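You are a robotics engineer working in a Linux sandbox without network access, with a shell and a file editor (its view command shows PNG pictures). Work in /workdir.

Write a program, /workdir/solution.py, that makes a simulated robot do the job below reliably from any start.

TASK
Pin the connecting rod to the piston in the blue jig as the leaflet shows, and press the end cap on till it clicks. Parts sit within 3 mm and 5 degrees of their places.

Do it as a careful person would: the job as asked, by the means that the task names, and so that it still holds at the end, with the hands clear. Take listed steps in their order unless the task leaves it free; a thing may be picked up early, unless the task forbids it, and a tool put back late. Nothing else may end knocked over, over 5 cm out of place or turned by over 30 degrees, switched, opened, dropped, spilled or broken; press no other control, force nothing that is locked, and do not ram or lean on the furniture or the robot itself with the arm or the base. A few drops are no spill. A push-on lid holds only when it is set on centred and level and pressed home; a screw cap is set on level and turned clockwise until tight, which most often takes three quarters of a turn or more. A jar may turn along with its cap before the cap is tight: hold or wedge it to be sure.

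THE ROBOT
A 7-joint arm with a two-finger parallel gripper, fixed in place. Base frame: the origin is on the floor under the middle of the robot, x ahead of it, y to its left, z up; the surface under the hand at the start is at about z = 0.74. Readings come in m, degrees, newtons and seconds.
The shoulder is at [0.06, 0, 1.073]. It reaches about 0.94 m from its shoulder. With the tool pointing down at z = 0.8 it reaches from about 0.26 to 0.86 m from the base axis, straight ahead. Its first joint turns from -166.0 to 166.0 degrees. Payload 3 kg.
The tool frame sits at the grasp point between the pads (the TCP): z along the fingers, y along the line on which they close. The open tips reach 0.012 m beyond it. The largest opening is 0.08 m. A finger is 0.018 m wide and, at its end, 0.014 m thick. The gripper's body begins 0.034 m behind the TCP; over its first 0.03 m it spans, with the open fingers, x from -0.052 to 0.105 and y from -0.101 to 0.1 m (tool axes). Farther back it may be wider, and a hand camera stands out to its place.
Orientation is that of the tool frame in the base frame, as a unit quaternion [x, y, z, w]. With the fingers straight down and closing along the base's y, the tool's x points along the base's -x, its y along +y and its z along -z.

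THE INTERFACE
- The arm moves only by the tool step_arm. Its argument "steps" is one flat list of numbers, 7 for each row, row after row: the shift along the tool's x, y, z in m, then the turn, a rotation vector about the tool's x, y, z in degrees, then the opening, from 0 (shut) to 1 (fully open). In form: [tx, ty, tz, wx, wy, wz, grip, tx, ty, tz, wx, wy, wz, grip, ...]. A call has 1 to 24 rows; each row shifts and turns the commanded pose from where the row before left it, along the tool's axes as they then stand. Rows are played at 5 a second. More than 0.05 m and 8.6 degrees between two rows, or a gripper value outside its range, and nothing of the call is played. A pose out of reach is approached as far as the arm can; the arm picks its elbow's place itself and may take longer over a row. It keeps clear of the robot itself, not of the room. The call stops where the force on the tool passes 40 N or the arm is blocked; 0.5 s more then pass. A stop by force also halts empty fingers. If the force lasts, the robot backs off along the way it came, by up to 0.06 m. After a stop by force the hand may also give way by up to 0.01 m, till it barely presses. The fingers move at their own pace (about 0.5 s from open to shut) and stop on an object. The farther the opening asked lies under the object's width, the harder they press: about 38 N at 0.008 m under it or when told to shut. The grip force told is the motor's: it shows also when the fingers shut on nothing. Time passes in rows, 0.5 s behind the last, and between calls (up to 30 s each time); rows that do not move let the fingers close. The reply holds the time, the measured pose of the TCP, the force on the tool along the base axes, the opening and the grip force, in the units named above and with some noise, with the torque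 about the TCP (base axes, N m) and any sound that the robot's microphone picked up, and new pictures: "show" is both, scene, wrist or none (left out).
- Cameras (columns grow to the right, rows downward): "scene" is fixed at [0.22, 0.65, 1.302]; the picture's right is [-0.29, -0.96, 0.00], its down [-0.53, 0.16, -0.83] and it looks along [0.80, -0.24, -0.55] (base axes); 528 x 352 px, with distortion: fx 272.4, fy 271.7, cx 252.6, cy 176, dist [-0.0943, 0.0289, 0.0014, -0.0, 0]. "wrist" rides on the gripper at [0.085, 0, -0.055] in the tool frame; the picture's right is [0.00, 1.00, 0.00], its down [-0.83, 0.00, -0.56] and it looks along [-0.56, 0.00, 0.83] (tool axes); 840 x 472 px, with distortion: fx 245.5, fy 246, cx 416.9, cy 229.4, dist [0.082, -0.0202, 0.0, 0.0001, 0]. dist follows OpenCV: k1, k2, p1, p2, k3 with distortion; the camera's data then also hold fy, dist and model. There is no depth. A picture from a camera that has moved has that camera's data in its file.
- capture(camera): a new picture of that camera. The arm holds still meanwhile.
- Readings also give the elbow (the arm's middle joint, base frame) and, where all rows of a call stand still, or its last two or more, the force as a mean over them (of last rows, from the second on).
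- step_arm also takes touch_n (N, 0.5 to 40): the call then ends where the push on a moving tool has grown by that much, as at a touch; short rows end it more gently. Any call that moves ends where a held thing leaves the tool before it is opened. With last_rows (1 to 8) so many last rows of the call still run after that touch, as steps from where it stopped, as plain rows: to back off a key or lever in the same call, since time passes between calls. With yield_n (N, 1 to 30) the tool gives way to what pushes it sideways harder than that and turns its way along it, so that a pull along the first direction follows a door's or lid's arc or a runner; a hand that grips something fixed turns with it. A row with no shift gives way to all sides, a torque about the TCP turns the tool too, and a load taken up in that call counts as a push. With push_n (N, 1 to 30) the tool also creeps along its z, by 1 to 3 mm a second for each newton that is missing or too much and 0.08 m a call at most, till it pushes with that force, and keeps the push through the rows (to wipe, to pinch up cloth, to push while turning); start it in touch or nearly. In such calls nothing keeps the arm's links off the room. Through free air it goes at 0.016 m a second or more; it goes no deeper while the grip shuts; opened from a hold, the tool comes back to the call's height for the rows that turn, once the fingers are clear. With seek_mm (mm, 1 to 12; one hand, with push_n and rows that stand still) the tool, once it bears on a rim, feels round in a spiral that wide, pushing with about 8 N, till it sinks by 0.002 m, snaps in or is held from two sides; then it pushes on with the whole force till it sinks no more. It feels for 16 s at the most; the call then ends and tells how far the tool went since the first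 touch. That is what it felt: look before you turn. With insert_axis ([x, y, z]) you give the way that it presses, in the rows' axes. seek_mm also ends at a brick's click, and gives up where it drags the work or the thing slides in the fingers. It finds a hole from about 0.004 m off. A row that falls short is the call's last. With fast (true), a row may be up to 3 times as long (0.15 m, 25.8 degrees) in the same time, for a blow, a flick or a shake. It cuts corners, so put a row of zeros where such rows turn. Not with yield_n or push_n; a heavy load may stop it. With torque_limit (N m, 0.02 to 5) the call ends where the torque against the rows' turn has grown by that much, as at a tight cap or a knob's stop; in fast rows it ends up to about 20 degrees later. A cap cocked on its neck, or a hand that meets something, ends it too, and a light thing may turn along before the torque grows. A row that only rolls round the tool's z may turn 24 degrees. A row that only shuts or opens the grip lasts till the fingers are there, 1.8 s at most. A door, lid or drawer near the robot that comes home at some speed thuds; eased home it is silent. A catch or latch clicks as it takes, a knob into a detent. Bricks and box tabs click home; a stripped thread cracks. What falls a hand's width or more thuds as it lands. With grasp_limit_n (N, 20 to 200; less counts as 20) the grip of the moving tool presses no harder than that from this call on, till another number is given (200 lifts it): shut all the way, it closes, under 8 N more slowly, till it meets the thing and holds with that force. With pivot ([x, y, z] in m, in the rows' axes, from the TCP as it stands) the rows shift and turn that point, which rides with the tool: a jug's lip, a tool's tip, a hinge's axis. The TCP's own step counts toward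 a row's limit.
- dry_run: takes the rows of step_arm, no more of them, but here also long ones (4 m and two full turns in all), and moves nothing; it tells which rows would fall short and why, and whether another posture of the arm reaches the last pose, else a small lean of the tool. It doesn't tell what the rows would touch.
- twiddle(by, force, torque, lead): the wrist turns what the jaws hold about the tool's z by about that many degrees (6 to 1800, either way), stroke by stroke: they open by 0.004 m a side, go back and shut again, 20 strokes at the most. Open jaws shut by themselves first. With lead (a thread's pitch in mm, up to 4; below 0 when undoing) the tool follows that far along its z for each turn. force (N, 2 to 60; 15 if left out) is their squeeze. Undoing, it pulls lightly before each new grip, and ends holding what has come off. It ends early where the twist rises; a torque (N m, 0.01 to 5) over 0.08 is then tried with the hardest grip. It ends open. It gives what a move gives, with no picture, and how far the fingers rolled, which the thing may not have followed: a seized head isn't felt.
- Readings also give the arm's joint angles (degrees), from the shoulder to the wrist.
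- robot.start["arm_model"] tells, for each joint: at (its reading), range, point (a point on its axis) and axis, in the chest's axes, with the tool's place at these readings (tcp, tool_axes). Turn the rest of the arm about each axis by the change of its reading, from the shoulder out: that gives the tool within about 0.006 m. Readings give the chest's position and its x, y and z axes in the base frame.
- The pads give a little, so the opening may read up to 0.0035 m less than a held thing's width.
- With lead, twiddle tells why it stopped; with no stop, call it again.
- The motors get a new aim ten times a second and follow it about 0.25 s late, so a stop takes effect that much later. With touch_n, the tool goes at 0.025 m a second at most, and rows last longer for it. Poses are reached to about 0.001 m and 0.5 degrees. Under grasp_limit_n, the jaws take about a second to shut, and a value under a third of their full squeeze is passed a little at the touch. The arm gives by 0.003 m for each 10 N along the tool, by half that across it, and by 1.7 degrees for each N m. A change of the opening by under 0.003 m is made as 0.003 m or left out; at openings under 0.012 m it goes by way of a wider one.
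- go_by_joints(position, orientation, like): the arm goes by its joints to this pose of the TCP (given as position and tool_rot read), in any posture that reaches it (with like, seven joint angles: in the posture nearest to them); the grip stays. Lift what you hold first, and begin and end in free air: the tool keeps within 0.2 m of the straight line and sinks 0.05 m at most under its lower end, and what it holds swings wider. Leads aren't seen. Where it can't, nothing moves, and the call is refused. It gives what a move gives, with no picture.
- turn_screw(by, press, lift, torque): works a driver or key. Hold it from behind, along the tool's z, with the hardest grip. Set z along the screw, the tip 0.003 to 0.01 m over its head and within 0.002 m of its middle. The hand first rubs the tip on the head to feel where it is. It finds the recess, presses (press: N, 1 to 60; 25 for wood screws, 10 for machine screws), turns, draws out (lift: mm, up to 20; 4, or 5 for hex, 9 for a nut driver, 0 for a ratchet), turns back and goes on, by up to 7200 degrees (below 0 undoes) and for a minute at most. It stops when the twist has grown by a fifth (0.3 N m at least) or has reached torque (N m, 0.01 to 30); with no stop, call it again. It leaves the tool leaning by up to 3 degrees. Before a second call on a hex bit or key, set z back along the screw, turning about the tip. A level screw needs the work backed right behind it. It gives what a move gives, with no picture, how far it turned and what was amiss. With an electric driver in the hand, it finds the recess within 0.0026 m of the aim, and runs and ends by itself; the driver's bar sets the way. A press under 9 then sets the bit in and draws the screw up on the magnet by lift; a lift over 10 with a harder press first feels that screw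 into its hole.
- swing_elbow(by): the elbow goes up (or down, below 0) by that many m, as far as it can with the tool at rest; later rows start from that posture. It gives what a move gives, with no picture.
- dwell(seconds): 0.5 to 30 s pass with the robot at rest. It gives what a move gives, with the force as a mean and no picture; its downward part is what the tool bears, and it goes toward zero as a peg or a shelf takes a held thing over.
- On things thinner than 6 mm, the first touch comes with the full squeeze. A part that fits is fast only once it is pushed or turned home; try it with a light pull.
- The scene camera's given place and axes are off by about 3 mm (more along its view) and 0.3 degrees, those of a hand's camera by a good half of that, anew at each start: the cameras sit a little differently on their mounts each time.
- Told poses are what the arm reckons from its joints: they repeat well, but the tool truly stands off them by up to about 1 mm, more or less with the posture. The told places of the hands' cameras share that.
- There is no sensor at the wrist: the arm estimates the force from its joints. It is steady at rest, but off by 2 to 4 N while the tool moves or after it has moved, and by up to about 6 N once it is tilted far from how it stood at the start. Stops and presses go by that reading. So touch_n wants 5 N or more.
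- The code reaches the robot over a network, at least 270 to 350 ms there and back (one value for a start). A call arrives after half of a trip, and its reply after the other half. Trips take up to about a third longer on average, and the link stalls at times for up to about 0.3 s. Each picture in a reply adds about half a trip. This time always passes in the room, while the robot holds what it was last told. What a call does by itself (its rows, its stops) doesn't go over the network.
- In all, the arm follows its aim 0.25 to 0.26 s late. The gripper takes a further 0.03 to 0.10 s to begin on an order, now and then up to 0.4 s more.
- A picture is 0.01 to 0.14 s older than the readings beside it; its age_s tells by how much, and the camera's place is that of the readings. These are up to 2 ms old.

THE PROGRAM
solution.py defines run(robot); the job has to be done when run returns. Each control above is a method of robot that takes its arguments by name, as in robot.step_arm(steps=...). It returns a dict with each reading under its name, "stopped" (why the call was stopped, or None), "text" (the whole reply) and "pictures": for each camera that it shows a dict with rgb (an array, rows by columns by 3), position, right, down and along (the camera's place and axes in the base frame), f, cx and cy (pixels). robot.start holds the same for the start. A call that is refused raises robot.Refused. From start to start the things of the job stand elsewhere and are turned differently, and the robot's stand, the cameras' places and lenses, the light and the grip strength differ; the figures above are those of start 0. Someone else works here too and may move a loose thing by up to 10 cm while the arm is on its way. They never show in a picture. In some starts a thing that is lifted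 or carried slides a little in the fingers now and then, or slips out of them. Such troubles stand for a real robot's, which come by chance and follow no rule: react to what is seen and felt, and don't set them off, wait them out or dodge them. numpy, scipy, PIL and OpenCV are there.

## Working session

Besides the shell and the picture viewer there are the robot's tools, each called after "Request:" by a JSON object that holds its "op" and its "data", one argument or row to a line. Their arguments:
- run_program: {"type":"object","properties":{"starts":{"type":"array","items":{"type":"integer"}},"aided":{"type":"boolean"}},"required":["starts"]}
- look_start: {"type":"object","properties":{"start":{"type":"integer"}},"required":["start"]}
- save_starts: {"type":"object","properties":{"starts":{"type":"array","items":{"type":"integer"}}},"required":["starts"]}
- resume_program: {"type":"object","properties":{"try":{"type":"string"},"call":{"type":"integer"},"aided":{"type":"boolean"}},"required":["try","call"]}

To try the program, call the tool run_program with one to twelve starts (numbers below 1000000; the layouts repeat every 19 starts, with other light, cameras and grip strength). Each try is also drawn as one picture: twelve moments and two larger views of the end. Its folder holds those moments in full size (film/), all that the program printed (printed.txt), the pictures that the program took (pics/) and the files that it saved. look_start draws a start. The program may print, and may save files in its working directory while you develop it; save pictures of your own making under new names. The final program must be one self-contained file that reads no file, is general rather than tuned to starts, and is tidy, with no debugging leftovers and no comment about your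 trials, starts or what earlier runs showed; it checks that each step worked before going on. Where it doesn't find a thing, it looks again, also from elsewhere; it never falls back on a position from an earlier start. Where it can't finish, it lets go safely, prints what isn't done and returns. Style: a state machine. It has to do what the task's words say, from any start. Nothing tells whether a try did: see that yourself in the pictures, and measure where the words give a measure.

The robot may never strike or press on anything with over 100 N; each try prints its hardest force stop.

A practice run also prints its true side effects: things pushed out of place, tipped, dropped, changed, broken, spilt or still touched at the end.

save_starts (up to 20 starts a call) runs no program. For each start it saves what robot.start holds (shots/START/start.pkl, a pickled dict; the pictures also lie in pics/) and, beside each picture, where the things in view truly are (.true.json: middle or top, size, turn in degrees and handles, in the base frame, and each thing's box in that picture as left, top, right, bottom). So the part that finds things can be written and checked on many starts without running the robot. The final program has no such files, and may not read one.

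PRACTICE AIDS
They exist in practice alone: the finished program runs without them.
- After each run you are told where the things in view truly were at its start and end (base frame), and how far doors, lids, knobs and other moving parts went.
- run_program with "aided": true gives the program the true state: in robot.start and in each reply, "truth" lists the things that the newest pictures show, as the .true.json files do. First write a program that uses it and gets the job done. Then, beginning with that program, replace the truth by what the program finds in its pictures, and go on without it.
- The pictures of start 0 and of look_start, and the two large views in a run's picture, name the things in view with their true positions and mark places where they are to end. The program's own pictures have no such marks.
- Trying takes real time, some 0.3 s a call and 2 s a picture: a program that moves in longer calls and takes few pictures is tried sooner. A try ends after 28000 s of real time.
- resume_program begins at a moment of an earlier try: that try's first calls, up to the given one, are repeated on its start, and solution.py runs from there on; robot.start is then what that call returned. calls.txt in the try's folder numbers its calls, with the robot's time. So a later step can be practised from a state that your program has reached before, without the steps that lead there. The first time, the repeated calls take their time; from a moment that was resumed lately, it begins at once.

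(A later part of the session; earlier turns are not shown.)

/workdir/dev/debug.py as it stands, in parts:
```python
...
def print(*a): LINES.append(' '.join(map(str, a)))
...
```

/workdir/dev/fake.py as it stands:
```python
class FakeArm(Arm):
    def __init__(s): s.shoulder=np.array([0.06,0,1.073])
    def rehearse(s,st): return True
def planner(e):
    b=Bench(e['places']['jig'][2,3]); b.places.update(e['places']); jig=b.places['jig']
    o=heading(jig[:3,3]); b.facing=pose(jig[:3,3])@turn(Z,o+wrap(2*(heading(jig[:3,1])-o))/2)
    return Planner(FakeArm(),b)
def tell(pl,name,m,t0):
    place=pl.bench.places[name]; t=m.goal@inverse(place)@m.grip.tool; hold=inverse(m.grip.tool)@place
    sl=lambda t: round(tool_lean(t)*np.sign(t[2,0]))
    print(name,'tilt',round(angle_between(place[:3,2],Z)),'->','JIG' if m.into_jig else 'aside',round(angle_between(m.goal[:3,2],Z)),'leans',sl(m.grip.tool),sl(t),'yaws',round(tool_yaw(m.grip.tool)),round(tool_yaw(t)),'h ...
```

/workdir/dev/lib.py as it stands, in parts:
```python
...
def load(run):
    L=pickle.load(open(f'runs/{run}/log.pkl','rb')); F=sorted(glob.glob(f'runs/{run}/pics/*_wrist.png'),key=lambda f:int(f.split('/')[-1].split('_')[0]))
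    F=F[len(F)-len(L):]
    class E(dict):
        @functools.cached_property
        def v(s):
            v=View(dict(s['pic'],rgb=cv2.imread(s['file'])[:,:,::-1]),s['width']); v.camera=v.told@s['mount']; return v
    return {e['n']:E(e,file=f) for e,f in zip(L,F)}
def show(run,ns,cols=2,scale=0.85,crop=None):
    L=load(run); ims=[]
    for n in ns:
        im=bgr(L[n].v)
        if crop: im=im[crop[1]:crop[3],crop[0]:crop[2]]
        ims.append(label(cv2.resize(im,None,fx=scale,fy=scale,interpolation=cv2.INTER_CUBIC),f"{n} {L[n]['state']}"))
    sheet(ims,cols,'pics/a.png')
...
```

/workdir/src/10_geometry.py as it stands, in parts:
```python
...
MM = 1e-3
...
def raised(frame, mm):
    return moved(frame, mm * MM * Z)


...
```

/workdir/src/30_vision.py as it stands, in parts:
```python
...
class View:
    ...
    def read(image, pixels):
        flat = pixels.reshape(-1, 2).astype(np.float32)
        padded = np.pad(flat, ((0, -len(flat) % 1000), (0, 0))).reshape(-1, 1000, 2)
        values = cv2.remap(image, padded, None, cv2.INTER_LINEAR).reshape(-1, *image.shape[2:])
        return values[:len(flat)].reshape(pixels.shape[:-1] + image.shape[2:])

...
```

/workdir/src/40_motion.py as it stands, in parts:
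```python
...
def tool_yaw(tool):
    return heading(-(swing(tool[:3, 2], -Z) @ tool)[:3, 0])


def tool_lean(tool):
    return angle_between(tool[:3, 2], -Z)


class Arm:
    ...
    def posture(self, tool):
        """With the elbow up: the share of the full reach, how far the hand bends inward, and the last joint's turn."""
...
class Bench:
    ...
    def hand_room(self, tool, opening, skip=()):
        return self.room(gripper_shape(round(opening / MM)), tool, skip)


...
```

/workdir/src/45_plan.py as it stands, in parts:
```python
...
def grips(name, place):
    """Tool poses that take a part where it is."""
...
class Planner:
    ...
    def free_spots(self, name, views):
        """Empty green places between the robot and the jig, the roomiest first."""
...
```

Request:
{"op": "run_program", "data": {
  "starts": [1,2,3,4,5,9],
  "aided": true
}}

```text
start 1: the program ran to its end; ended at 845 s after 451 calls; force stops 0; side effects: none; picture: runs/017_start1/film.png
truly, at the start (base frame, m): piston middle [0.036, 0.62, 0.771], turned 81.0 degrees; connecting rod middle [0.201, 0.773, 0.748], turned 60.0 degrees; piston pin middle [0.072, 0.766, 0.758], turned -62.0 degrees; end cap middle [0.136, 0.563, 0.745], turned -89.0 degrees
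truly, at the end (base frame, m): piston middle [-0.035, 0.685, 0.78], turned 0.0 degrees; connecting rod middle [0.019, 0.684, 0.779], turned 0.0 degrees; end cap middle [-0.03, 0.685, 0.802], turned 14.0 degrees; leaflet middle [0.07, 0.961, 0.873], turned 0.0 degrees
survey lay_piston lay_rod slide_rod insert_pin recover set_aside insert_pin recover set_aside insert_pin recover set_aside insert_pin recover set_aside survey insert_pin recover set_aside insert_pin recover set_aside insert_pin recover set_aside insert_pin set_cap recover set_cap press_cap
peak MB 364 cpu 96
.15]
insert_pin: the pin sits too badly in the fingers
    held #197 q 0.55 at [-1.4   1.38 30.33] SLID [-12.72   0.59   9.58  -0.16 -19.92   0.17] w 12.8
    held #225 q 0.61 at [11.84  0.46 21.4 ] SLID [ 5.24  0.27  0.11 -0.08 12.72  0.09] w 12.8 | vs seat [ -3.52   0.48  39.29  -2.3   13.75 -20.8 ]
insert_pin: the pin sits too badly in the fingers
    held #229 q 0.36 at [ 6.18  0.25 21.19] SLID [ -5.66  -0.21  -0.21   0.14 -12.91  -0.15] w 12.8
    held #276 q 0.55 at [ 1.98 -0.1  19.91] SLID [-0.76 -0.1   2.48  0.11  8.58 -0.12] w 12.9
insert_pin: the pin sits too badly in the fingers
    held #281 q 0.53 at [-2.02 -1.17 26.06] SLID [-4.68 -0.42  6.15  0.1  -1.25 -0.12] w 12.9
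    held #304 q 0.57 at [ 4.58  0.66 19.37] SLID [ 2.64  0.66  1.28 -0.11 16.68  0.11] w 12.9
insert_pin: the pin sits too badly in the fingers
    held #311 q 0.56 at [-6.8   0.2  27.01] SLID [-11.82   0.21   7.5   -0.03 -16.51   0.03] w 12.8
insert_pin: the pin does not go in
    held #346 q 0.59 at [ 4.6   0.32 20.07] SLID [-0.94  0.07  1.24 -0.1   9.26  0.11] w 12.9
DROPPED cap 5 of 16 at [-67.31  84.41  77.07]
set_cap: dropped on purpose
Done: the rod is pinned to the piston and the end cap is home.

start 2: the program ran to its end; ended at 434 s after 176 calls; force stops 0; side effects: none; picture: runs/017_start2/film.png
truly, at the start (base frame, m): piston middle [0.739, 0.503, 0.765], turned -24.0 degrees; connecting rod middle [0.746, 0.226, 0.748], turned -85.0 degrees; piston pin middle [0.427, 0.056, 0.758], turned -147.0 degrees; end cap middle [0.455, 0.269, 0.745], turned 112.0 degrees
truly, at the end (base frame, m): piston middle [0.739, 0.503, 0.765], turned -24.0 degrees; connecting rod middle [0.746, 0.226, 0.748], turned -85.0 degrees; piston pin middle [0.427, 0.056, 0.758], turned -147.0 degrees; end cap middle [0.455, 0.269, 0.745], turned 112.0 degrees; leaflet middle [0.916, 0.271, 0.873], turned -96.0 degrees
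survey recover recover recover recover recover recover recover recover recover recover recover recover recover recover
peak MB 371 cpu 56
choose_grip: there is no room to grip the piston
choose_grip: there is no room to grip the piston
choose_grip: there is no room to grip the piston
choose_grip: there is no room to grip the piston
choose_grip: there is no room to grip the piston
choose_grip: there is no room to grip the piston
choose_grip: there is no room to grip the piston
choose_grip: there is no room to grip the piston
choose_grip: there is no room to grip the piston
choose_grip: there is no room to grip the piston
choose_grip: there is no room to grip the piston
choose_grip: there is no room to grip the piston
choose_grip: there is no room to grip the piston
choose_grip: there is no room to grip the piston
Not done: the piston laid in the jig, the rod slid into the piston, the pin dropped through both, the end cap pressed home.

start 3: the program ran to its end; ended at 660 s after 346 calls; force stops 0; side effects: none; picture: runs/017_start3/film.png
truly, at the start (base frame, m): piston middle [0.781, 0.231, 0.765], turned 43.0 degrees; connecting rod middle [0.735, -0.081, 0.748], turned 35.0 degrees; piston pin middle [0.507, 0.232, 0.758], turned -16.0 degrees; end cap middle [0.52, -0.054, 0.745], turned -79.0 degrees
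truly, at the end (base frame, m): piston middle [0.635, 0.185, 0.78], turned -90.0 degrees; connecting rod middle [0.635, 0.121, 0.779], turned -90.0 degrees; piston pin middle [0.51, 0.234, 0.758], turned -16.0 degrees; end cap middle [0.52, -0.054, 0.745], turned -79.0 degrees; leaflet middle [0.947, 0.119, 0.873], turned -94.0 degrees
survey survey lay_piston lay_rod slide_rod lay_rod slide_rod lay_rod slide_rod insert_pin recover insert_pin recover set_aside recover recover survey survey survey survey
peak MB 371 cpu 94
DROPPED pin 1 of 10 at [ 98.92 127.2  100.31]
insert_pin: dropped on purpose
insert_pin: the pin does not go in
choose_grip: there is no room to grip the rod
choose_grip: there is no room to grip the rod
Not done: the rod slid into the piston, the pin dropped through both, the end cap pressed home.

start 4: the program ran to its end; ended at 507 s after 259 calls; force stops 0; side effects: none; picture: runs/017_start4/film.png
truly, at the start (base frame, m): piston middle [0.432, 0.192, 0.765], turned 61.0 degrees; connecting rod middle [0.436, 0.113, 0.748], turned -8.0 degrees; piston pin middle [0.681, 0.102, 0.758], turned -16.0 degrees; end cap middle [0.674, -0.165, 0.745], turned -61.0 degrees
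truly, at the end (base frame, m): piston middle [0.595, 0.085, 0.788], turned -75.0 degrees; connecting rod middle [0.434, 0.121, 0.748], turned -23.0 degrees; piston pin middle [0.681, 0.102, 0.758], turned -16.0 degrees; leaflet middle [0.921, 0.023, 0.873], turned -93.0 degrees
survey lay_piston lay_rod recover set_aside lay_rod recover set_aside lay_rod recover set_aside survey survey survey
peak MB 371 cpu 110
    held #72 q 0.52 at [-3.83  0.37 12.25] SLID [ -3.3    0.42   0.9   -1.36 -23.02   0.21] w 39.7
    held #74 q 0.65 at [-2.25  0.22 10.3 ] SLID [  1.57  -0.14  -1.95  -0.73 -14.     1.05] w 39.7 | vs seat [-39.31  -0.16  22.6   -0.45  13.99  -0.97]
lay_rod: the rod sits too badly in the fingers
    held #78 q 0.8 at [-4.21  0.15 11.1 ] SLID [-1.95 -0.08  0.8   0.06 -3.82  0.75] w 39.7
lay_rod: the rod cannot be lined up
    held #121 q 0.47 at [-1.71  0.14 10.87] SLID [ 0.47  0.2  -0.06  1.02 -4.09  0.4 ] w 39.4
lay_rod: the rod cannot be lined up
Not done: the piston laid in the jig, the rod slid into the piston, the pin dropped through both, the end cap pressed home.

start 5: the program ran to its end; ended at 846 s after 438 calls; force stops 0; side effects: none; picture: runs/017_start5/film.png
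truly, at the start (base frame, m): piston middle [0.738, 0.239, 0.765], turned -18.0 degrees; connecting rod middle [0.429, 0.115, 0.748], turned 142.0 degrees; piston pin middle [0.476, -0.001, 0.758], turned -50.0 degrees; end cap middle [0.415, -0.08, 0.745], turned 172.0 degrees
truly, at the end (base frame, m): piston middle [0.585, 0.185, 0.78], turned -90.0 degrees; connecting rod middle [0.585, 0.131, 0.779], turned -90.0 degrees; piston pin middle [0.585, 0.18, 0.779], turned -56.0 degrees; end cap middle [0.562, 0.147, 0.776], turned 107.0 degrees; leaflet middle [0.884, 0.222, 0.873], turned -87.0 degrees
survey survey lay_piston lay_rod slide_rod insert_pin recover insert_pin set_cap recover survey survey survey survey survey survey survey survey survey survey survey survey
peak MB 364 cpu 91
DROPPED pin 12 of 29 at [-61.34  65.58 104.31]
insert_pin: dropped on purpose
DROPPED cap 11 of 14 at [26.34 13.83 84.96]
set_cap: dropped on purpose
Not done: the end cap pressed home.

start 9: the program ran to its end; ended at 505 s after 287 calls; force stops 0; side effects: none; picture: runs/017_start9/film.png
truly, at the start (base frame, m): piston middle [0.53, 0.153, 0.765], turned 68.0 degrees; connecting rod middle [0.741, 0.039, 0.748], turned -175.0 degrees; end cap middle [0.831, 0.306, 0.745], turned -117.0 degrees
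truly, at the end (base frame, m): piston middle [0.635, 0.235, 0.78], turned -90.0 degrees; connecting rod middle [0.635, 0.182, 0.779], turned -90.0 degrees; end cap middle [0.635, 0.23, 0.802], turned 97.0 degrees; leaflet middle [0.969, 0.236, 0.873], turned -91.0 degrees
survey lay_piston lay_rod recover lay_rod recover lay_rod slide_rod insert_pin recover set_aside recover insert_pin set_cap recover set_cap press_cap
peak MB 371 cpu 65
lay_rod: a move was cut short (stopped in row 11: the held thing left the tool; the commanded pose is now the measured one)
lay_rod: a move was cut short (stopped in row 16: the held thing left the tool; the commanded pose is now the measured one)
DROPPED pin 3 of 11 at [ -47.34 -101.99  101.21]
insert_pin: dropped on purpose
    held #183 q 0.73 at [-1.64 -0.05  8.4 ] SLID [-0.49 -0.05  1.26 -0.   -3.77 -0.1 ] w 12.8
set_aside: a move was cut short (stopped in row 19: the held thing left the tool; the commanded pose is now the measured one)
DROPPED cap 12 of 20 at [ 70.79 -56.51  99.73]
set_cap: dropped on purpose
Done: the rod is pinned to the piston and the end cap is home.
```

```bash
cd /workdir; head -30 runs/017_start2/trace.txt | cut -c1-200; cat > dev/x.py <<'E'
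exec(open('dev/lib.py').read())
exec(open('dev/fake.py').read())
L=load('017_start2'); e=L[max(L)]
pl=planner(e); z0=pl.bench.height; views=[L[n].v for n in L if n<=22][:7]
sl=lambda t: round(tool_lean(t)*np.sign(t[2,0]))
place=e['places']['piston']; print(pl.free_spots('piston',views))
R=[]
for g in grips('piston',place):
    R.append((round(pl.arm.posture(g.tool)[0],3),round(g.width/MM),sl(g.tool),round(tool_yaw(g.tool)),np.round(pl.arm.posture(g.tool),2),round(pl.arm.posture(raised(g.tool,45))[0],3),round(pl.bench.hand_room(g.tool,0.076)/MM,1)))
for r in sorted(R,key=lambda r:r[0])[:40]: print(*r)
E
python dev/x.py
```

```text
[find_jig:piston] #0 t=0.0
[survey:piston] #2 t=4.1
[calibrate_camera:piston] #22 t=39.8
    mount [-0.46 -0.01  1.45  0.14  0.08  0.03] jig [635.64 232.95 739.77  -0.08  -0.23  90.01] True
[find_parts:piston] #22 t=39.8
    cpu 15.5
     piston [739.24 503.56 765.52] tilt 9.6 yaw 155 err [0.24 0.56 0.52] 10
     rod [746.8  226.38 747.62] tilt 1.0 yaw 95 err [ 0.8   0.38 -0.38] 0
     pin [427.49  56.25 757.51] tilt 0.3 yaw 2 err [ 0.49  0.25 -0.49] 0
     cap [455.93 269.63 744.64] tilt 0.2 yaw -2 err [ 0.93  0.63 -0.36] 0
[locate:piston] #22 t=39.8
    merit_of 0.64
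    merit_of 0.65
     piston [739.36 503.56 765.31] tilt 8.4 yaw 155 err [0.36 0.56 0.31] 10
[find_circlip:piston] #26 t=66.2
    circlip_sign -0.68
     piston [739.36 503.56 765.31] tilt 8.4 yaw 155 err [0.36 0.56 0.31] 10
[choose_grip:piston] #29 t=75.8
choose_grip: there is no room to grip the piston
[recover:piston] #29 t=75.8
[check_last:piston] #32 t=81.3
[locate:piston] #32 t=81.3
    merit_of 0.64
    merit_of 0.64
     piston [739.45 503.72 765.05] tilt 8.5 yaw 155 err [0.45 0.72 0.05] 10
[find_circlip:piston] #37 t=93.6
    circlip_sign -0.68
     piston [739.45 503.72 765.05] tilt 8.5 yaw 155 err [0.45 0.72 0.05] 10
[choose_grip:piston] #40 t=103.0
choose_grip: there is no room to grip the piston
[array([0.4456, 0.4729, 0.7398]), array([0.4456, 0.4329, 0.7398])]
0.942 52 52 -119 [  0.94   0.33 206.89] 0.929 11.5
0.95 52 49 -119 [  0.95   7.17 207.61] 0.938 11.5
0.959 52 45 -118 [  0.96  14.16 207.98] 0.949 11.5
0.97 52 41 -118 [  0.97  21.41 201.34] 0.959 11.5
0.973 52 -37 62 [ 0.97 26.32 15.26] 0.962 11.5
0.973 52 37 -118 [  0.97  26.32 195.26] 0.962 11.5
0.977 52 -33 63 [ 0.98 31.7   9.75] 0.967 11.5
0.977 52 33 -117 [  0.98  31.7  189.75] 0.967 11.5
0.984 52 -29 63 [ 0.98 37.99  4.46] 0.975 11.6
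0.984 52 29 -117 [  0.98  37.99 184.46] 0.975 11.6
0.993 52 -25 63 [ 0.99 45.67 -0.57] 0.985 11.6
0.993 52 25 -117 [  0.99  45.67 179.43] 0.985 11.6
1.001 54 52 155 [ 1.   40.96 36.65] 0.993 -12.9
1.001 54 48 155 [ 1.   43.94 39.88] 0.993 -8.9
1.002 54 52 155 [ 1.   40.66 36.38] 0.993 -16.1
1.002 54 52 155 [ 1.   40.81 36.51] 0.993 -14.5
1.002 54 48 155 [ 1.   43.79 39.75] 0.993 -10.4
1.002 54 44 155 [ 1.   46.68 43.16] 0.994 -5.1
1.003 54 48 155 [ 1.   43.64 39.63] 0.994 -11.8
1.003 54 44 155 [ 1.   46.38 42.92] 0.994 -7.9
1.003 54 44 155 [ 1.   46.53 43.04] 0.994 -6.5
1.004 54 40 155 [ 1.   49.09 46.32] 0.995 -2.9
1.004 54 40 155 [ 1.   49.24 46.43] 0.995 -1.3
1.004 52 -22 64 [ 1.   56.22 -5.55] 0.997 11.6
1.004 52 22 -116 [  1.    56.22 174.45] 0.997 11.6
1.005 54 40 155 [ 1.01 48.93 46.21] 0.996 -4.1
1.006 54 36 155 [ 1.01 51.65 49.69] 0.997 3.4
1.006 54 -36 -25 [   1.01   51.65 -130.31] 0.997 5.2
1.007 54 36 155 [ 1.01 51.35 49.49] 0.998 -0.5
1.007 54 -36 -25 [   1.01   51.35 -130.51] 0.998 2.0
1.007 54 36 155 [ 1.01 51.5  49.59] 0.998 1.5
1.007 54 -36 -25 [   1.01   51.5  -130.41] 0.998 3.6
1.009 54 32 155 [ 1.01 53.96 52.88] 1.0 5.5
1.009 54 -32 -25 [   1.01   53.96 -127.12] 1.0 5.5
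1.01 54 32 155 [ 1.01 53.66 52.7 ] 1.0 2.1
1.01 54 -32 -25 [   1.01   53.66 -127.3 ] 1.0 2.1
1.01 54 32 155 [ 1.01 53.81 52.79] 1.0 3.8
1.01 54 -32 -25 [   1.01   53.81 -127.21] 1.0 3.8
1.013 54 28 155 [ 1.01 56.19 55.98] 1.004 5.8
1.013 54 -28 -25 [   1.01   56.19 -124.02] 1.004 5.8
```

```bash
cd /workdir; sed -n '/locate:rod/,$p' runs/017_start4/trace.txt | cut -c1-200 | head -120
```

```text
[locate:rod] #58 t=116.4
    merit_of 0.78
    merit_of 0.78
     rod [435.46 113.55 747.48] tilt 0.9 yaw 172 err [-0.54  0.55 -0.52] 0
[choose_grip:rod] #62 t=122.1
    move JIG open 62 w 40 pick yaw/lean -8 0 goal [584.09  -7.32 790.16] -90 1
[pick:rod] #63 t=122.1
    #68 t=132.7 {'touch_n': 8}   [0.4752, 0.1075, 0.7593] [-0.4, 1.6, 1.4] 0.0617 
[lift:rod] #70 t=134.9
    held #72 q 0.52 at [-3.83  0.37 12.25] SLID [ -3.3    0.42   0.9   -1.36 -23.02   0.21] w 39.7
[lay_rod:rod] #72 t=136.8
    held #74 q 0.65 at [-2.25  0.22 10.3 ] SLID [  1.57  -0.14  -1.95  -0.73 -14.     1.05] w 39.7 | vs seat [-39.31  -0.16  22.6   -0.45  13.99  -0.97]
lay_rod: the rod sits too badly in the fingers
[recover:rod] #74 t=142.7
[set_aside:rod] #75 t=145.3
    held #78 q 0.8 at [-4.21  0.15 11.1 ] SLID [-1.95 -0.08  0.8   0.06 -3.82  0.75] w 39.7
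    #80 t=155.3 {'touch_n': 6} STOP stopped in row 1: touch [0.4779, 0.1075, 0.7715] [-2.1, 0.1, -1.1] 0.0394 
    short 11.82
[check_last:rod] #83 t=160.7
[check_piston:rod] #83 t=160.7
    piston q 0.61
    off seat [ 0.27  0.3   0.18 -0.13 -0.71 -0.99] -> locate
[locate:rod] #87 t=165.4
    merit_of 0.0
    merit_of 0.82
     rod [433.99 116.05 747.44] tilt 0.4 yaw 169 err [-1.01  0.05 -0.56] 0
[choose_grip:rod] #91 t=169.8
    move JIG open 62 w 40 pick yaw/lean -11 0 goal [584.19  -7.32 790.16] -90 0
[pick:rod] #92 t=169.8
    #97 t=180.8 {'touch_n': 8}   [0.4722, 0.108, 0.7588] [-0.4, 3.6, 0.5] 0.062 
[lift:rod] #99 t=183.0
    held #101 q 0.35 at [-1.63 -0.03 10.52] change [-0.03  0.31 -0.13 -0.19  0.02 -0.08] w 39.7
[lay_rod:rod] #101 t=184.8
    held #103 q 0.4 at [-2.29  0.29 10.54] change [-0.66  0.31  0.02 -0.66 -0.64  0.14] w 39.7 | vs seat [-38.54   0.74  23.39  -2.73   0.69   0.86]
    held #105 q 0.33 at [-2.08  0.44 10.1 ] change [ 0.21  0.15 -0.43  1.08  1.82 -0.25] w 39.7 | vs seat [-38.66  -0.34   7.87   1.49  -1.87  -0.01]
    held #107 q 0.41 at [-1.74 -0.15 10.53] change [ 0.33 -0.59  0.42 -2.45 -1.97 -0.12] w 39.7 | vs seat [-39.23   0.43   6.43  -2.36   1.55   0.06]
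    held #109 q 0.41 at [-1.68 -0.08 10.49] change [ 0.06  0.07 -0.04  0.04 -0.84  0.39] w 39.7 | vs seat [-38.58  -0.12   7.01  -0.48   1.67  -0.31]
    held #111 q 0.44 at [-1.98 -0.19 10.59] change [-0.3  -0.11  0.1  -0.69 -1.38  0.67] w 39.7 | vs seat [-39.83  -0.06   7.28  -0.65   1.67  -0.86]
    held #113 q 0.4 at [-2.2  -0.25 10.74] change [-0.22 -0.07  0.15 -0.35 -1.5   0.58] w 39.7 | vs seat [-38.83  -0.12   7.09  -0.23   2.03  -0.98]
    held #115 q 0.42 at [-2.15 -0.31 10.69] change [ 0.05 -0.05 -0.05 -0.11 -1.24  0.14] w 39.7 | vs seat [-39.54  -0.33   7.16  -0.15   1.88  -0.12]
    held #117 q 0.39 at [-2.18 -0.06 10.93] change [-0.02  0.24  0.24  1.42 -2.35  0.35] w 39.4 | vs seat [-39.    -0.79   6.83   1.75   2.93  -0.29]
lay_rod: the rod cannot be lined up
[recover:rod] #118 t=212.7
[set_aside:rod] #119 t=214.6
    held #121 q 0.47 at [-1.71  0.14 10.87] SLID [ 0.47  0.2  -0.06  1.02 -4.09  0.4 ] w 39.4
    #123 t=223.7 {'touch_n': 6} STOP stopped in row 7: touch [0.4729, 0.1075, 0.7592] [-0.9, 1.5, 0.0] 0.0394 
    short 0.14
[check_last:rod] #126 t=229.0
[check_piston:rod] #126 t=229.0
    piston q 0.63
    off seat [ 0.1  -0.37  0.52 -0.03 -0.66  0.74] -> locate
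[locate:rod] #130 t=233.5
    merit_of 0.48
    merit_of 0.73
     rod [433.49 117.81 747.05] tilt 0.2 yaw 165 err [-0.51  0.81 -0.95] 0
[choose_grip:rod] #134 t=238.3
    move JIG open 62 w 40 pick yaw/lean -15 0 goal [584.29  -7.3  790.16] -90 0
[pick:rod] #135 t=238.3
    #140 t=248.8 {'touch_n': 8}   [0.4711, 0.1068, 0.758] [-0.5, 2.6, 0.3] 0.062 
[lift:rod] #142 t=251.0
    held #144 q 0.33 at [-1.75 -0.21 10.66] change [-0.6   0.15  0.06  0.85 -1.88 -0.61] w 39.7
[lay_rod:rod] #144 t=252.9
    held #146 q 0.26 at [-0.66  0.18 10.54] change [ 1.1   0.38 -0.11 -0.34  1.24  0.23] w 39.4 | vs seat [-37.81   1.43  22.6   -2.4   -1.18   0.58]
    held #148 q 0.27 at [-1.07 -0.32 11.59] change [-0.41 -0.49  1.04  0.04  1.52  0.25] w 39.4 | vs seat [-39.65   0.32   7.04   0.03  -1.52  -0.6 ]
    held #150 q 0.32 at [-0.61 -0.24 11.6 ] change [ 0.46  0.08  0.01 -1.    1.66 -0.21] w 39.4 | vs seat [-38.12  -0.78   7.39  -0.48  -1.89   0.5 ]
    held #152 q 0.29 at [-0.29 -0.19 11.44] change [ 0.32  0.04 -0.15  1.37  0.63 -0.22] w 39.4 | vs seat [-38.4   -0.62   6.9    1.37  -1.22   0.19]
    held #154 q 0.32 at [-0.08 -0.09 11.26] change [ 0.21  0.1  -0.18  0.23  1.51 -0.29] w 39.4 | vs seat [-38.29  -0.09   7.03   1.    -1.86   0.52]
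    held #156 q 0.27 at [ 0.21 -0.02 11.21] change [ 0.29  0.07 -0.05 -0.32  1.   -0.14] w 39.4 | vs seat [-38.93  -0.5    7.28   0.24  -1.77   0.21]
    held #158 q 0.31 at [ 0.31 -0.12 11.13] change [ 0.11 -0.09 -0.09 -0.24  0.73  0.26] w 39.4 | vs seat [-38.3   -0.1    7.49  -0.23  -1.41  -0.05]
    held #160 q 0.28 at [ 0.67  0.09 11.04] change [ 0.35  0.21 -0.08  1.39  0.73 -0.38] w 39.4 | vs seat [-38.69  -0.49   7.07   1.55  -1.05   0.19]
lay_rod: the rod cannot be lined up
[recover:rod] #161 t=280.4
[set_aside:rod] #162 t=282.3
    held #164 q 0.29 at [ 0.93  0.27 10.86] change [ 0.26  0.18 -0.18 -0.3   0.51  0.11] w 39.4
    #166 t=291.0 {'touch_n': 6} STOP stopped in row 5: touch [0.4703, 0.1067, 0.7611] [-3.3, 2.5, 3.0] 0.0394 
    #167 t=292.6 {'touch_n': 6} STOP stopped in row 3: touch [0.47, 0.1058, 0.7608] [-1.4, 4.1, 0.9] 0.0394 
    short 2.05
[check_last:rod] #170 t=297.9
[check_piston:rod] #170 t=297.9
    piston q 0.28
    off seat [ 0.1  -0.37  0.52 -0.03 -0.66  0.74] -> locate
[locate:piston] #174 t=301.9
    merit_of 0.3
    merit_of 0.34
    merit_of 0.0
    merit_of 0.0
[locate:piston] #178 t=305.9
[survey:piston] #178 t=305.9
[find_parts:piston] #198 t=347.0
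    cpu 13.4
     piston [ 228.28 -130.73  779.68] tilt 16.5 yaw -163 err [-366.72 -215.73   -8.32] 26
     rod [433.29 120.87 747.48] tilt 0.8 yaw 157 err [-0.71 -0.13 -0.52] 0
     pin [680.18 102.39 757.14] tilt 0.6 yaw -1 err [-0.82  0.39 -0.86] 0
     cap [ 673.   -165.25  744.9 ] tilt 0.1 yaw 1 err [-1.   -0.25 -0.1 ] 0
[locate:piston] #198 t=347.0
    merit_of 0.0
     piston [586.93  83.56 764.63] tilt 92.8 yaw 164 err [ -8.07  -1.44 -23.37] 26
[locate:piston] #198 t=347.0
    merit_of 0.0
    merit_of 0.3
    merit_of 0.35
    merit_of 0.0
     piston [612.45  92.72 769.16] tilt 14.3 yaw 102 err [ 17.45   7.72 -18.84] 26
[locate:piston] #202 t=366.1
    merit_of 0.0
    merit_of 0.0
    merit_of 0.31
    merit_of 0.0
     piston [598.17  95.27 766.75] tilt 65.2 yaw 108 err [  3.17  10.27 -21.25] 26
[locate:piston] #206 t=375.0
    merit_of 0.0
    merit_of 0.32
    merit_of 0.0
[locate:piston] #210 t=383.6
[survey:piston] #210 t=383.6
[find_parts:piston] #230 t=419.8
    cpu 15.5
     piston [227.48 132.61 778.91] tilt 16.5 yaw 167 err [-367.52   47.61   -9.09] 26
     rod [433.32 121.01 747.37] tilt 1.0 yaw 157 err [-0.68  0.01 -0.63] 0
     pin [679.67 102.31 757.75] tilt 0.4 yaw -4 err [-1.33  0.31 -0.25] 0
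```

```bash
cd /workdir; cat > dev/x.py <<'E'
exec(open('dev/lib.py').read())
show('017_start4',[69,72,74,101,105,117,144,148],crop=(170,100,670,472),scale=0.8,cols=3)
L=load('017_start4')
for n in (69,72,74,78,101,103,105,117,144,148,160,164):
    t=L[n]['truth']; print(n,(L[n]['tool'][:3,3]/MM).round(1),t['connecting rod']['centre'],t['connecting rod']['tilt'],t['piston']['centre'],t['piston']['tilt'])
E
python dev/x.py; grep -h "grasp_force\|grip" runs/017_start4/calls.txt | head -3
```

```text
69 [474.  107.6 759. ] [0.436, 0.113, 0.748] 0 [0.584, 0.085, 0.78] 0
72 [473.7 107.6 794.2] [0.44, 0.113, 0.77] 20 [0.584, 0.085, 0.78] 0
74 [583.6 -48.4 812.3] [0.586, -0.008, 0.793] 13 [0.584, 0.085, 0.78] 0
78 [478.2 106.7 778.5] [0.436, 0.112, 0.765] 5 [0.584, 0.085, 0.78] 0
101 [469.9 107.9 793.3] [0.436, 0.115, 0.773] 15 [0.585, 0.085, 0.78] 0
103 [582.  -43.1 812.9] [0.584, -0.007, 0.793] 14 [0.585, 0.085, 0.78] 0
105 [583.5 -43.8 797.4] [0.586, -0.006, 0.784] 4 [0.585, 0.085, 0.78] 0
117 [585.  -44.9 797.1] [0.588, -0.006, 0.784] 5 [0.585, 0.085, 0.78] 0
144 [469.  106.6 793.5] [0.437, 0.117, 0.769] 21 [0.585, 0.085, 0.78] 0
148 [583.4 -45.8 797.9] [0.591, -0.007, 0.784] 4 [0.595, 0.085, 0.788] 26
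160 [583.7 -45.2 797.7] [0.591, -0.007, 0.784] 3 [0.595, 0.085, 0.788] 26
164 [468.  106.4 778.5] [0.434, 0.122, 0.763] 6 [0.595, 0.085, 0.788] 26
```

View /workdir/pics/a.png

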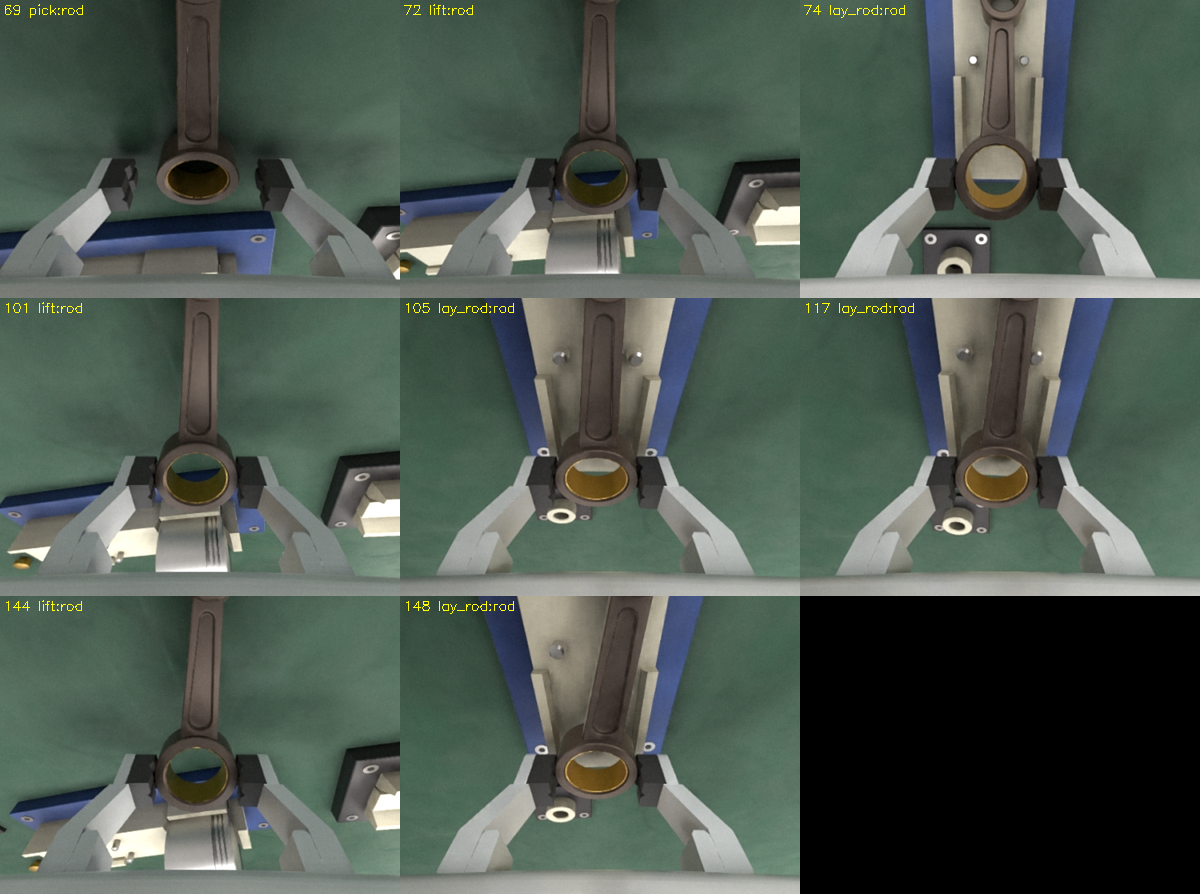

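```bash
cd /workdir; sed -n '/locate:rod/,$p' runs/017_start3/trace.txt | cut -c1-190 | head -112
```

```text
[locate:rod] #82 t=198.8
    merit_of 0.75
    merit_of 0.75
     rod [735.47 -81.46 747.46] tilt 0.6 yaw -145 err [ 0.47 -0.46 -0.54] 0
[choose_grip:rod] #86 t=205.2
    move JIG open 62 w 40 pick yaw/lean 35 0 goal [635.12  91.62 790.01] -90 1
[pick:rod] #87 t=205.2
    #92 t=216.1 {'touch_n': 8}   [0.7696, -0.0606, 0.7567] [-0.1, 2.0, 1.7] 0.0616 
[lift:rod] #94 t=218.3
    held #96 q 0.43 at [-0.17 -0.11  9.62] change [ 0.07 -0.1   0.52  0.56 -0.92 -0.02] w 39.5
[lay_rod:rod] #96 t=220.2
    held #98 q 0.4 at [-0.25 -0.03  9.72] change [-0.08  0.08  0.1  -0.33  0.   -0.07] w 39.5 | vs seat [-41.39  -2.15  17.78  -0.35   0.26  -0.05]
    held #100 q 0.38 at [-0.21 -0.06  9.65] change [ 0.04 -0.03 -0.07  0.19 -0.03  0.01] w 39.5 | vs seat [-39.21   0.12   7.64   0.18  -0.    -0.07]
    #101 t=231.8 {'touch_n': 6} STOP stopped in row 5: touch [0.6348, 0.0528, 0.7889] [-1.4, 1.5, 0.0] 0.0395 
    short -0.49
[slide_rod:rod] #101 t=231.8
    #102 t=236.9 {'touch_n': 10}   [0.6351, 0.0915, 0.7889] [-0.1, -6.3, 2.3] 0.0395 
    short 0.91
[check_rod:rod] #105 t=243.1
    piston q 0.66
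    off seat [-0.91  0.1  -0.12  0.2   0.18 -0.19] -> check_piston
[check_piston:rod] #109 t=249.2
    piston q 0.64
    off seat [-0.29  0.14  0.23 -0.09 -0.73  0.31] -> locate
[locate:rod] #113 t=253.3
    merit_of 0.72
    merit_of 0.0
     rod [637.   131.17 779.71] tilt 0.8 yaw 88 err [ 0.   -0.83  0.71] 0
[choose_grip:rod] #117 t=258.1
    move JIG open 62 w 40 pick yaw/lean -92 4 goal [635.09  91.45 790.61] -90 4
[pick:rod] #119 t=258.1
    #124 t=271.6 {'touch_n': 8}   [0.6354, 0.0936, 0.7902] [1.3, 1.8, 1.3] 0.0616 
[lift:rod] #126 t=274.0
    held #129 q 0.56 at [-1.79  0.04 10.58] change [-0.38  0.06  0.2  -0.18  0.69 -0.06] w 39.5 | vs seat [-39.03  -0.99  35.23   0.26   0.07  -2.33]
[lay_rod:rod] #129 t=278.9
    held #131 q 0.65 at [-1.92 -0.1  10.44] change [-0.13 -0.14 -0.14 -0.44  0.84 -0.01] w 39.5 | vs seat [-37.43  -0.78  18.58  -0.2   -0.62  -0.16]
    held #133 q 0.69 at [-2.03 -0.14 10.51] change [-0.11 -0.04  0.07  0.09 -0.   -0.  ] w 39.5 | vs seat [-39.24   0.15   6.69   0.26  -0.22   0.39]
    #134 t=286.1 {'touch_n': 6}   [0.6355, 0.0544, 0.7902] [-0.6, 0.8, 3.5] 0.0395 
    short -0.12
[slide_rod:rod] #134 t=286.1
    #135 t=287.9 {'touch_n': 10} STOP stopped in row 4: touch [0.6348, 0.0584, 0.7904] [0.6, 0.5, 1.4] 0.0395 
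    #136 t=289.4 {'touch_n': 10} STOP stopped in row 3: touch [0.6351, 0.0603, 0.7903] [-0.2, 0.1, 1.2] 0.0395 
    #137 t=291.4 {'touch_n': 10} STOP stopped in row 6: touch [0.6349, 0.0689, 0.7901] [1.8, 2.4, 1.9] 0.0395 
    #138 t=294.1 {'touch_n': 10} STOP stopped in row 9: touch [0.6345, 0.0809, 0.7901] [0.6, 2.8, 0.3] 0.0395 
    short 12.94
[check_rod:rod] #141 t=299.3
    piston q 0.63
    off seat [-12.94   0.8    0.12   0.09  -0.27   0.31] -> check_piston
[check_piston:rod] #145 t=305.4
    piston q 0.62
    off seat [-0.43 -0.09  0.11 -0.23 -0.79  0.26] -> locate
[locate:rod] #149 t=309.4
    merit_of 0.75
    merit_of 0.0
     rod [634.48 118.12 779.76] tilt 0.6 yaw 90 err [ 0.48 -0.88  0.76] 0
[choose_grip:rod] #153 t=313.9
    move JIG open 62 w 40 pick yaw/lean -90 0 goal [635.15  91.66 790.01] -90 1
[pick:rod] #154 t=313.9
    #159 t=326.5 {'touch_n': 8}   [0.6356, 0.0793, 0.7891] [-0.4, 1.9, 1.0] 0.0619 
[lift:rod] #161 t=328.7
    held #164 q 0.64 at [ 0.45  0.21 10.  ] change [-0.04  0.13  0.25  0.19  0.74 -0.34] w 39.5 | vs seat [-39.12  -0.65  35.27   0.7    0.27   0.91]
[lay_rod:rod] #164 t=333.1
    held #166 q 0.63 at [ 0.46  0.26 10.21] change [ 0.01  0.05  0.21 -1.26 -0.03  0.05] w 39.5 | vs seat [-39.03  -1.23  18.56  -0.81   0.25  -0.04]
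    held #168 q 0.67 at [ 0.26  0.21 10.27] change [-0.2  -0.05  0.06  0.5  -0.71 -0.13] w 39.5 | vs seat [-39.56  -0.03   6.78   0.28   0.45   0.13]
    #169 t=340.2 {'touch_n': 6}   [0.635, 0.0525, 0.7894] [0.5, 1.9, 1.8] 0.0395 
    short -0.56
[slide_rod:rod] #169 t=340.2
    #170 t=343.6 {'touch_n': 10} STOP stopped in row 13: touch [0.6346, 0.0748, 0.7893] [0.4, 2.4, 0.5] 0.0395 
    #171 t=345.5 {'touch_n': 10} STOP stopped in row 5: touch [0.6352, 0.079, 0.7895] [2.3, 1.3, 1.1] 0.0395 
    #172 t=346.9 {'touch_n': 10} STOP stopped in row 3: touch [0.6351, 0.0803, 0.7894] [2.4, 0.2, 1.1] 0.0395 
    #173 t=348.3 {'touch_n': 10} STOP stopped in row 3: touch [0.635, 0.0806, 0.7894] [1.8, -0.2, 0.6] 0.0395 
    short 11.46
[check_rod:rod] #176 t=353.5
    piston q 0.64
    off seat [-0.   -0.44  0.1   1.58  0.04 -0.02] -> locate
[locate:pin] #180 t=359.7
    merit_of 0.68
    merit_of 0.67
     pin [507.62 230.78 757.7 ] tilt 0.3 yaw 4 err [ 0.62 -1.22 -0.3 ] 0
[choose_grip:pin] #184 t=364.3
    move JIG open 36 w 14 pick yaw/lean 90 0 goal [635.23 178.69 818.43] 90 0
[pick:pin] #185 t=364.3
    #190 t=376.4 {'touch_n': 8}   [0.5089, 0.2322, 0.775] [-0.9, 1.9, 0.9] 0.0359 
[lift:pin] #192 t=378.6
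    held #194 q 0.75 at [ 0.6   0.04 16.78] change [-0.16  0.01 -0.1  -0.12 -0.37  0.  ] w 13.0
[insert_pin:pin] #194 t=380.4
DROPPED pin 1 of 10 at [ 98.92 127.2  100.31]
insert_pin: dropped on purpose
[recover:pin] #196 t=384.8
[check_last:pin] #199 t=390.2
[check_rod:pin] #199 t=390.2
    piston q 0.64
    off seat [-0.86 -0.79 -0.76  1.82 -0.12  0.15] -> locate
[locate:pin] #203 t=395.3
    merit_of 0.67
    merit_of 0.67
     pin [508.34 232.27 757.5 ] tilt 0.5 yaw -1 err [ 0.34 -0.73 -0.5 ] 0
[choose_grip:pin] #207 t=400.1
    move JIG open 36 w 14 pick yaw/lean 90 0 goal [635.32 178.87 818.62] 90 1
[pick:pin] #208 t=400.1
    #213 t=412.4 {'touch_n': 8}   [0.5101, 0.2338, 0.7749] [0.0, 1.9, 1.8] 0.0359 
[lift:pin] #215 t=414.7
    held #217 q 0.73 at [ 1.14  0.18 16.93] change [-0.16  0.02  0.02 -0.12 -0.31 -0.01] w 12.7
[insert_pin:pin] #217 t=416.6
    held #219 q 0.73 at [ 1.13  0.03 16.98] change [-0.01 -0.14  0.04  0.1   0.    0.01] w 12.7 | vs seat [  1.56  -1.98  54.42  -0.19   0.92 -90.88]
    held #221 q 0.72 at [ 1.09  0.04 17.06] change [-0.03  0.01  0.08 -0.11  0.16 -0.  ] w 12.7 | vs seat [  0.34  -0.66  42.06  -0.24   1.13 -90.38]
    #222 t=426.9 {'touch_n': 9} STOP stopped in row 12: touch [0.6355, 0.1807, 0.8222] [0.4, 0.4, 1.7] 0.0127 
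    #223 t=428.5 {'touch_n': 9} STOP stopped in row 4: touch [0.6355, 0.1807, 0.8222] [0.2, 0.3, 1.7] 0.0127 
    short 3.15
insert_pin: the pin does not go in
[recover:pin] #223 t=428.5
[set_aside:pin] #224 t=430.4
```

```bash
cd /workdir; for r in runs/01[4-7]_*; do [ -f $r/trace.txt ] && echo $r $(grep -A1 "lift:rod" $r/trace.txt | grep held | awk '{print $4, $NF}' | tr '\n' ';'); done; ls runs | grep start4
```

```text
runs/015_start10 0.44 39.6;
runs/015_start6 0.51 39.3;
runs/015_start7 0.71 39.2;
runs/015_start8 0.58 39.6;
runs/016_start8
runs/017_start1 0.57 39.3;
runs/017_start2
runs/017_start3 0.43 39.5;0.56 -2.33];0.64 0.91];
runs/017_start4 0.52 39.7;0.35 39.7;0.33 39.7;
runs/017_start5 0.79 39.5;
runs/017_start9 0.81 39.6;0.76 39.6;0.75 39.6;
003_start4
004_start4
005_start4
010_start4
011_start4
012_start4
015_start4
017_start4
```

```bash
cd /workdir; grep -i -n "rod" runs/012_start4/printed.txt | head -30 | cut -c1-200; grep -i -n "rod" runs/011_start4/printed.txt | head -30 | cut -c1-200;  grep -h "SLID" runs/01[3-6]*/trace.txt runs/01[0-3]*/printed.txt | cut -c1-200 | head -20
```

```text
8:     rod [435.73 113.24 747.24] tilt 0.3 yaw 172 err [-0.27  0.24 -0.76] 0
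30:     rod [367.02  79.76 747.41] tilt 0.4 yaw 170 err [-0.98 -0.24 -0.59] 0
    held #145 q 0.62 at [-0.97 -0.07 10.91] SLID [-0.26  0.04  0.09 -0.03  3.47 -0.  ] w 17.5 | vs seat [   0.89    0.02    6.78   -5.74    1.17 -174.93]
```

```bash
cd /workdir; sed -n '/DROPPED pin/,$p' runs/017_start1/trace.txt | cut -c1-190 | grep -v "merit_of\|piston q\|off seat\|^\[check\|^\[rec\|^\[loc" | head -70
```

```text
DROPPED pin 5 of 17 at [-30.82 -62.67 102.27]
insert_pin: dropped on purpose
     pin [-18.77 795.43 746.64] tilt 89.1 yaw 125 err [ 0.23  0.43 -0.36] 90
     pin [-18.   797.45 744.42] tilt 88.7 yaw -27 err [ 1.    2.45 -2.58] 90
[choose_grip:pin] #123 t=241.0
    move aside open 36 w 14 pick yaw/lean -127 12 goal [-16.32 496.65 757.71] -171 12
[pick:pin] #125 t=241.0
    #130 t=257.9 {'touch_n': 8}   [-0.0151, 0.8019, 0.7556] [0.3, -0.2, 0.2] 0.036 
[lift:pin] #132 t=260.1
    held #134 q 0.7 at [-12.01   0.13   7.89] SLID [-3.68  0.13 -0.67  0.03 -3.98 -0.14] w 12.9
[set_aside:pin] #134 t=261.9
    held #136 q 0.72 at [-12.12   0.09   7.97] change [-0.1  -0.04  0.08  0.03  0.   -0.12] w 12.9
    #138 t=271.8 {'touch_n': 6} STOP stopped in row 7: touch [-0.0108, 0.4978, 0.7566] [-0.5, -0.3, 1.3] 0.0129 
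    short -1.11
     pin [-16.85 497.62 745.66] tilt 90.1 yaw -81 err [ 1.15 -1.38 -1.34] 90
[choose_grip:pin] #149 t=288.1
    cpu 6.5
    move JIG open 36 w 14 pick yaw/lean -170 44 goal [-17.14 685.02 817.86] 180 46
[pick:pin] #150 t=288.1
    #155 t=306.6 {'touch_n': 8}   [-0.0301, 0.4935, 0.7582] [-0.3, 1.5, 0.7] 0.0362 
[lift:pin] #157 t=308.7
    held #159 q 0.52 at [ 1.21  0.29 17.4 ] change [ 0.35  0.29 -0.34 -0.1  -0.24  0.09] w 12.8
[insert_pin:pin] #159 t=310.5
    held #161 q 0.6 at [ 1.34  0.1  17.25] change [ 0.13 -0.19 -0.14  0.04  0.05 -0.04] w 12.8 | vs seat [  -1.69    0.07   54.18 -178.97   -5.68    1.67]
insert_pin: the pin sits too badly in the fingers
[set_aside:pin] #162 t=317.9 [37.2, 71.0, 66.8, 92.2, -20.3, 52.6, -84.8]
    held #164 q 0.58 at [ 1.56  0.3  17.26] change [ 0.22  0.2   0.01 -0.06  0.22  0.05] w 12.8
    #166 t=325.7 {'touch_n': 6} STOP stopped in row 6: touch [-0.0278, 0.4945, 0.7583] [0.1, 2.3, 1.9] 0.0128 
    #167 t=327.1 {'touch_n': 6} STOP stopped in row 3: touch [-0.0277, 0.4945, 0.7583] [-0.1, 2.3, 2.2] 0.0128 
    short 1.27
     pin [-12.45 497.25 747.24] tilt 83.5 yaw -13 err [ 2.55 -1.75  0.24] 90
[choose_grip:pin] #178 t=343.9
    move JIG open 36 w 14 pick yaw/lean 8 40 goal [-19.77 685.4  816.78] 180 43
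[pick:pin] #179 t=343.9
    #184 t=358.4 {'touch_n': 8}   [0.0034, 0.4995, 0.7591] [-1.4, -1.2, 0.9] 0.0359 
[lift:pin] #186 t=360.6
    held #188 q 0.35 at [ 6.11  0.39 20.44] change [ 0.48  0.39  0.27 -0.07 -0.6   0.07] w 12.8
[insert_pin:pin] #188 t=362.5
    held #191 q 0.49 at [ 6.36  0.81 20.67] change [ 0.25  0.41  0.23 -0.14 -0.31  0.14] w 12.8 | vs seat [-1.21 -0.32 54.19  0.48  0.66 -2.4 ]
    held #193 q 0.65 at [11.31  0.79 20.76] SLID [ 4.96 -0.01  0.08  0.02 12.87 -0.02] w 12.8 | vs seat [-3.07  0.74 39.67 -0.35 14.01 -2.15]
insert_pin: the pin sits too badly in the fingers
[set_aside:pin] #194 t=375.4 [35.2, 79.5, 73.7, 90.9, -35.9, 56.6, -75.8]
    held #197 q 0.55 at [-1.4   1.38 30.33] SLID [-12.72   0.59   9.58  -0.16 -19.92   0.17] w 12.8
    #199 t=386.9 {'touch_n': 6}   [0.0109, 0.499, 0.7637] [-1.2, -0.8, -0.6] 0.0128 
    short -4.9
     pin [ -5.51 494.94 745.97] tilt 83.6 yaw -72 err [ 0.49 -2.06 -1.03] 90
[choose_grip:pin] #210 t=403.8
    move JIG open 36 w 14 pick yaw/lean 3 40 goal [-19.77 685.14 817.03] -180 44
[pick:pin] #211 t=403.8
    #216 t=418.6 {'touch_n': 8}   [0.0129, 0.4955, 0.7587] [-0.7, -0.8, 2.1] 0.0359 
[lift:pin] #218 t=420.8
    held #220 q 0.42 at [ 5.9   0.14 21.15] change [ 0.11  0.14  0.26 -0.07 -0.6   0.07] w 12.8
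[insert_pin:pin] #220 t=422.6
    held #223 q 0.48 at [ 6.6   0.2  21.29] change [ 0.7   0.05  0.14 -0.04  0.11  0.04] w 12.8 | vs seat [ -3.    -0.8   55.13   0.57   1.28 -21.9 ]
    held #225 q 0.61 at [11.84  0.46 21.4 ] SLID [ 5.24  0.27  0.11 -0.08 12.72  0.09] w 12.8 | vs seat [ -3.52   0.48  39.29  -2.3   13.75 -20.8 ]
insert_pin: the pin sits too badly in the fingers
[set_aside:pin] #226 t=435.6 [35.1, 82.8, 76.3, 89.1, -39.1, 60.1, -74.3]
    held #229 q 0.36 at [ 6.18  0.25 21.19] SLID [ -5.66  -0.21  -0.21   0.14 -12.91  -0.15] w 12.8
    #231 t=447.0 {'touch_n': 6} STOP stopped in row 7: touch [0.0184, 0.4957, 0.7587] [-0.2, -2.3, 1.6] 0.0128 
    short 0.21
[survey:pin] #242 t=463.6
[find_parts:pin] #262 t=498.2
     pin [ -0.78 494.55 746.21] tilt 85.5 yaw -18 err [ 0.22 -0.45 -0.79] 90
     cap [136.98 563.29 744.67] tilt 0.3 yaw 1 err [ 0.98  0.29 -0.33] 0
     pin [ -0.79 493.48 745.48] tilt 97.6 yaw -179 err [ 0.21 -1.52 -1.52] 90
[choose_grip:pin] #266 t=507.5
    move JIG open 36 w 14 pick yaw/lean -175 40 goal [-19.89 685.17 817.09] 180 42
[pick:pin] #267 t=507.5
    #272 t=521.7 {'touch_n': 8}   [-0.0152, 0.491, 0.7567] [0.6, 0.1, 1.8] 0.036 
[lift:pin] #274 t=523.8
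```

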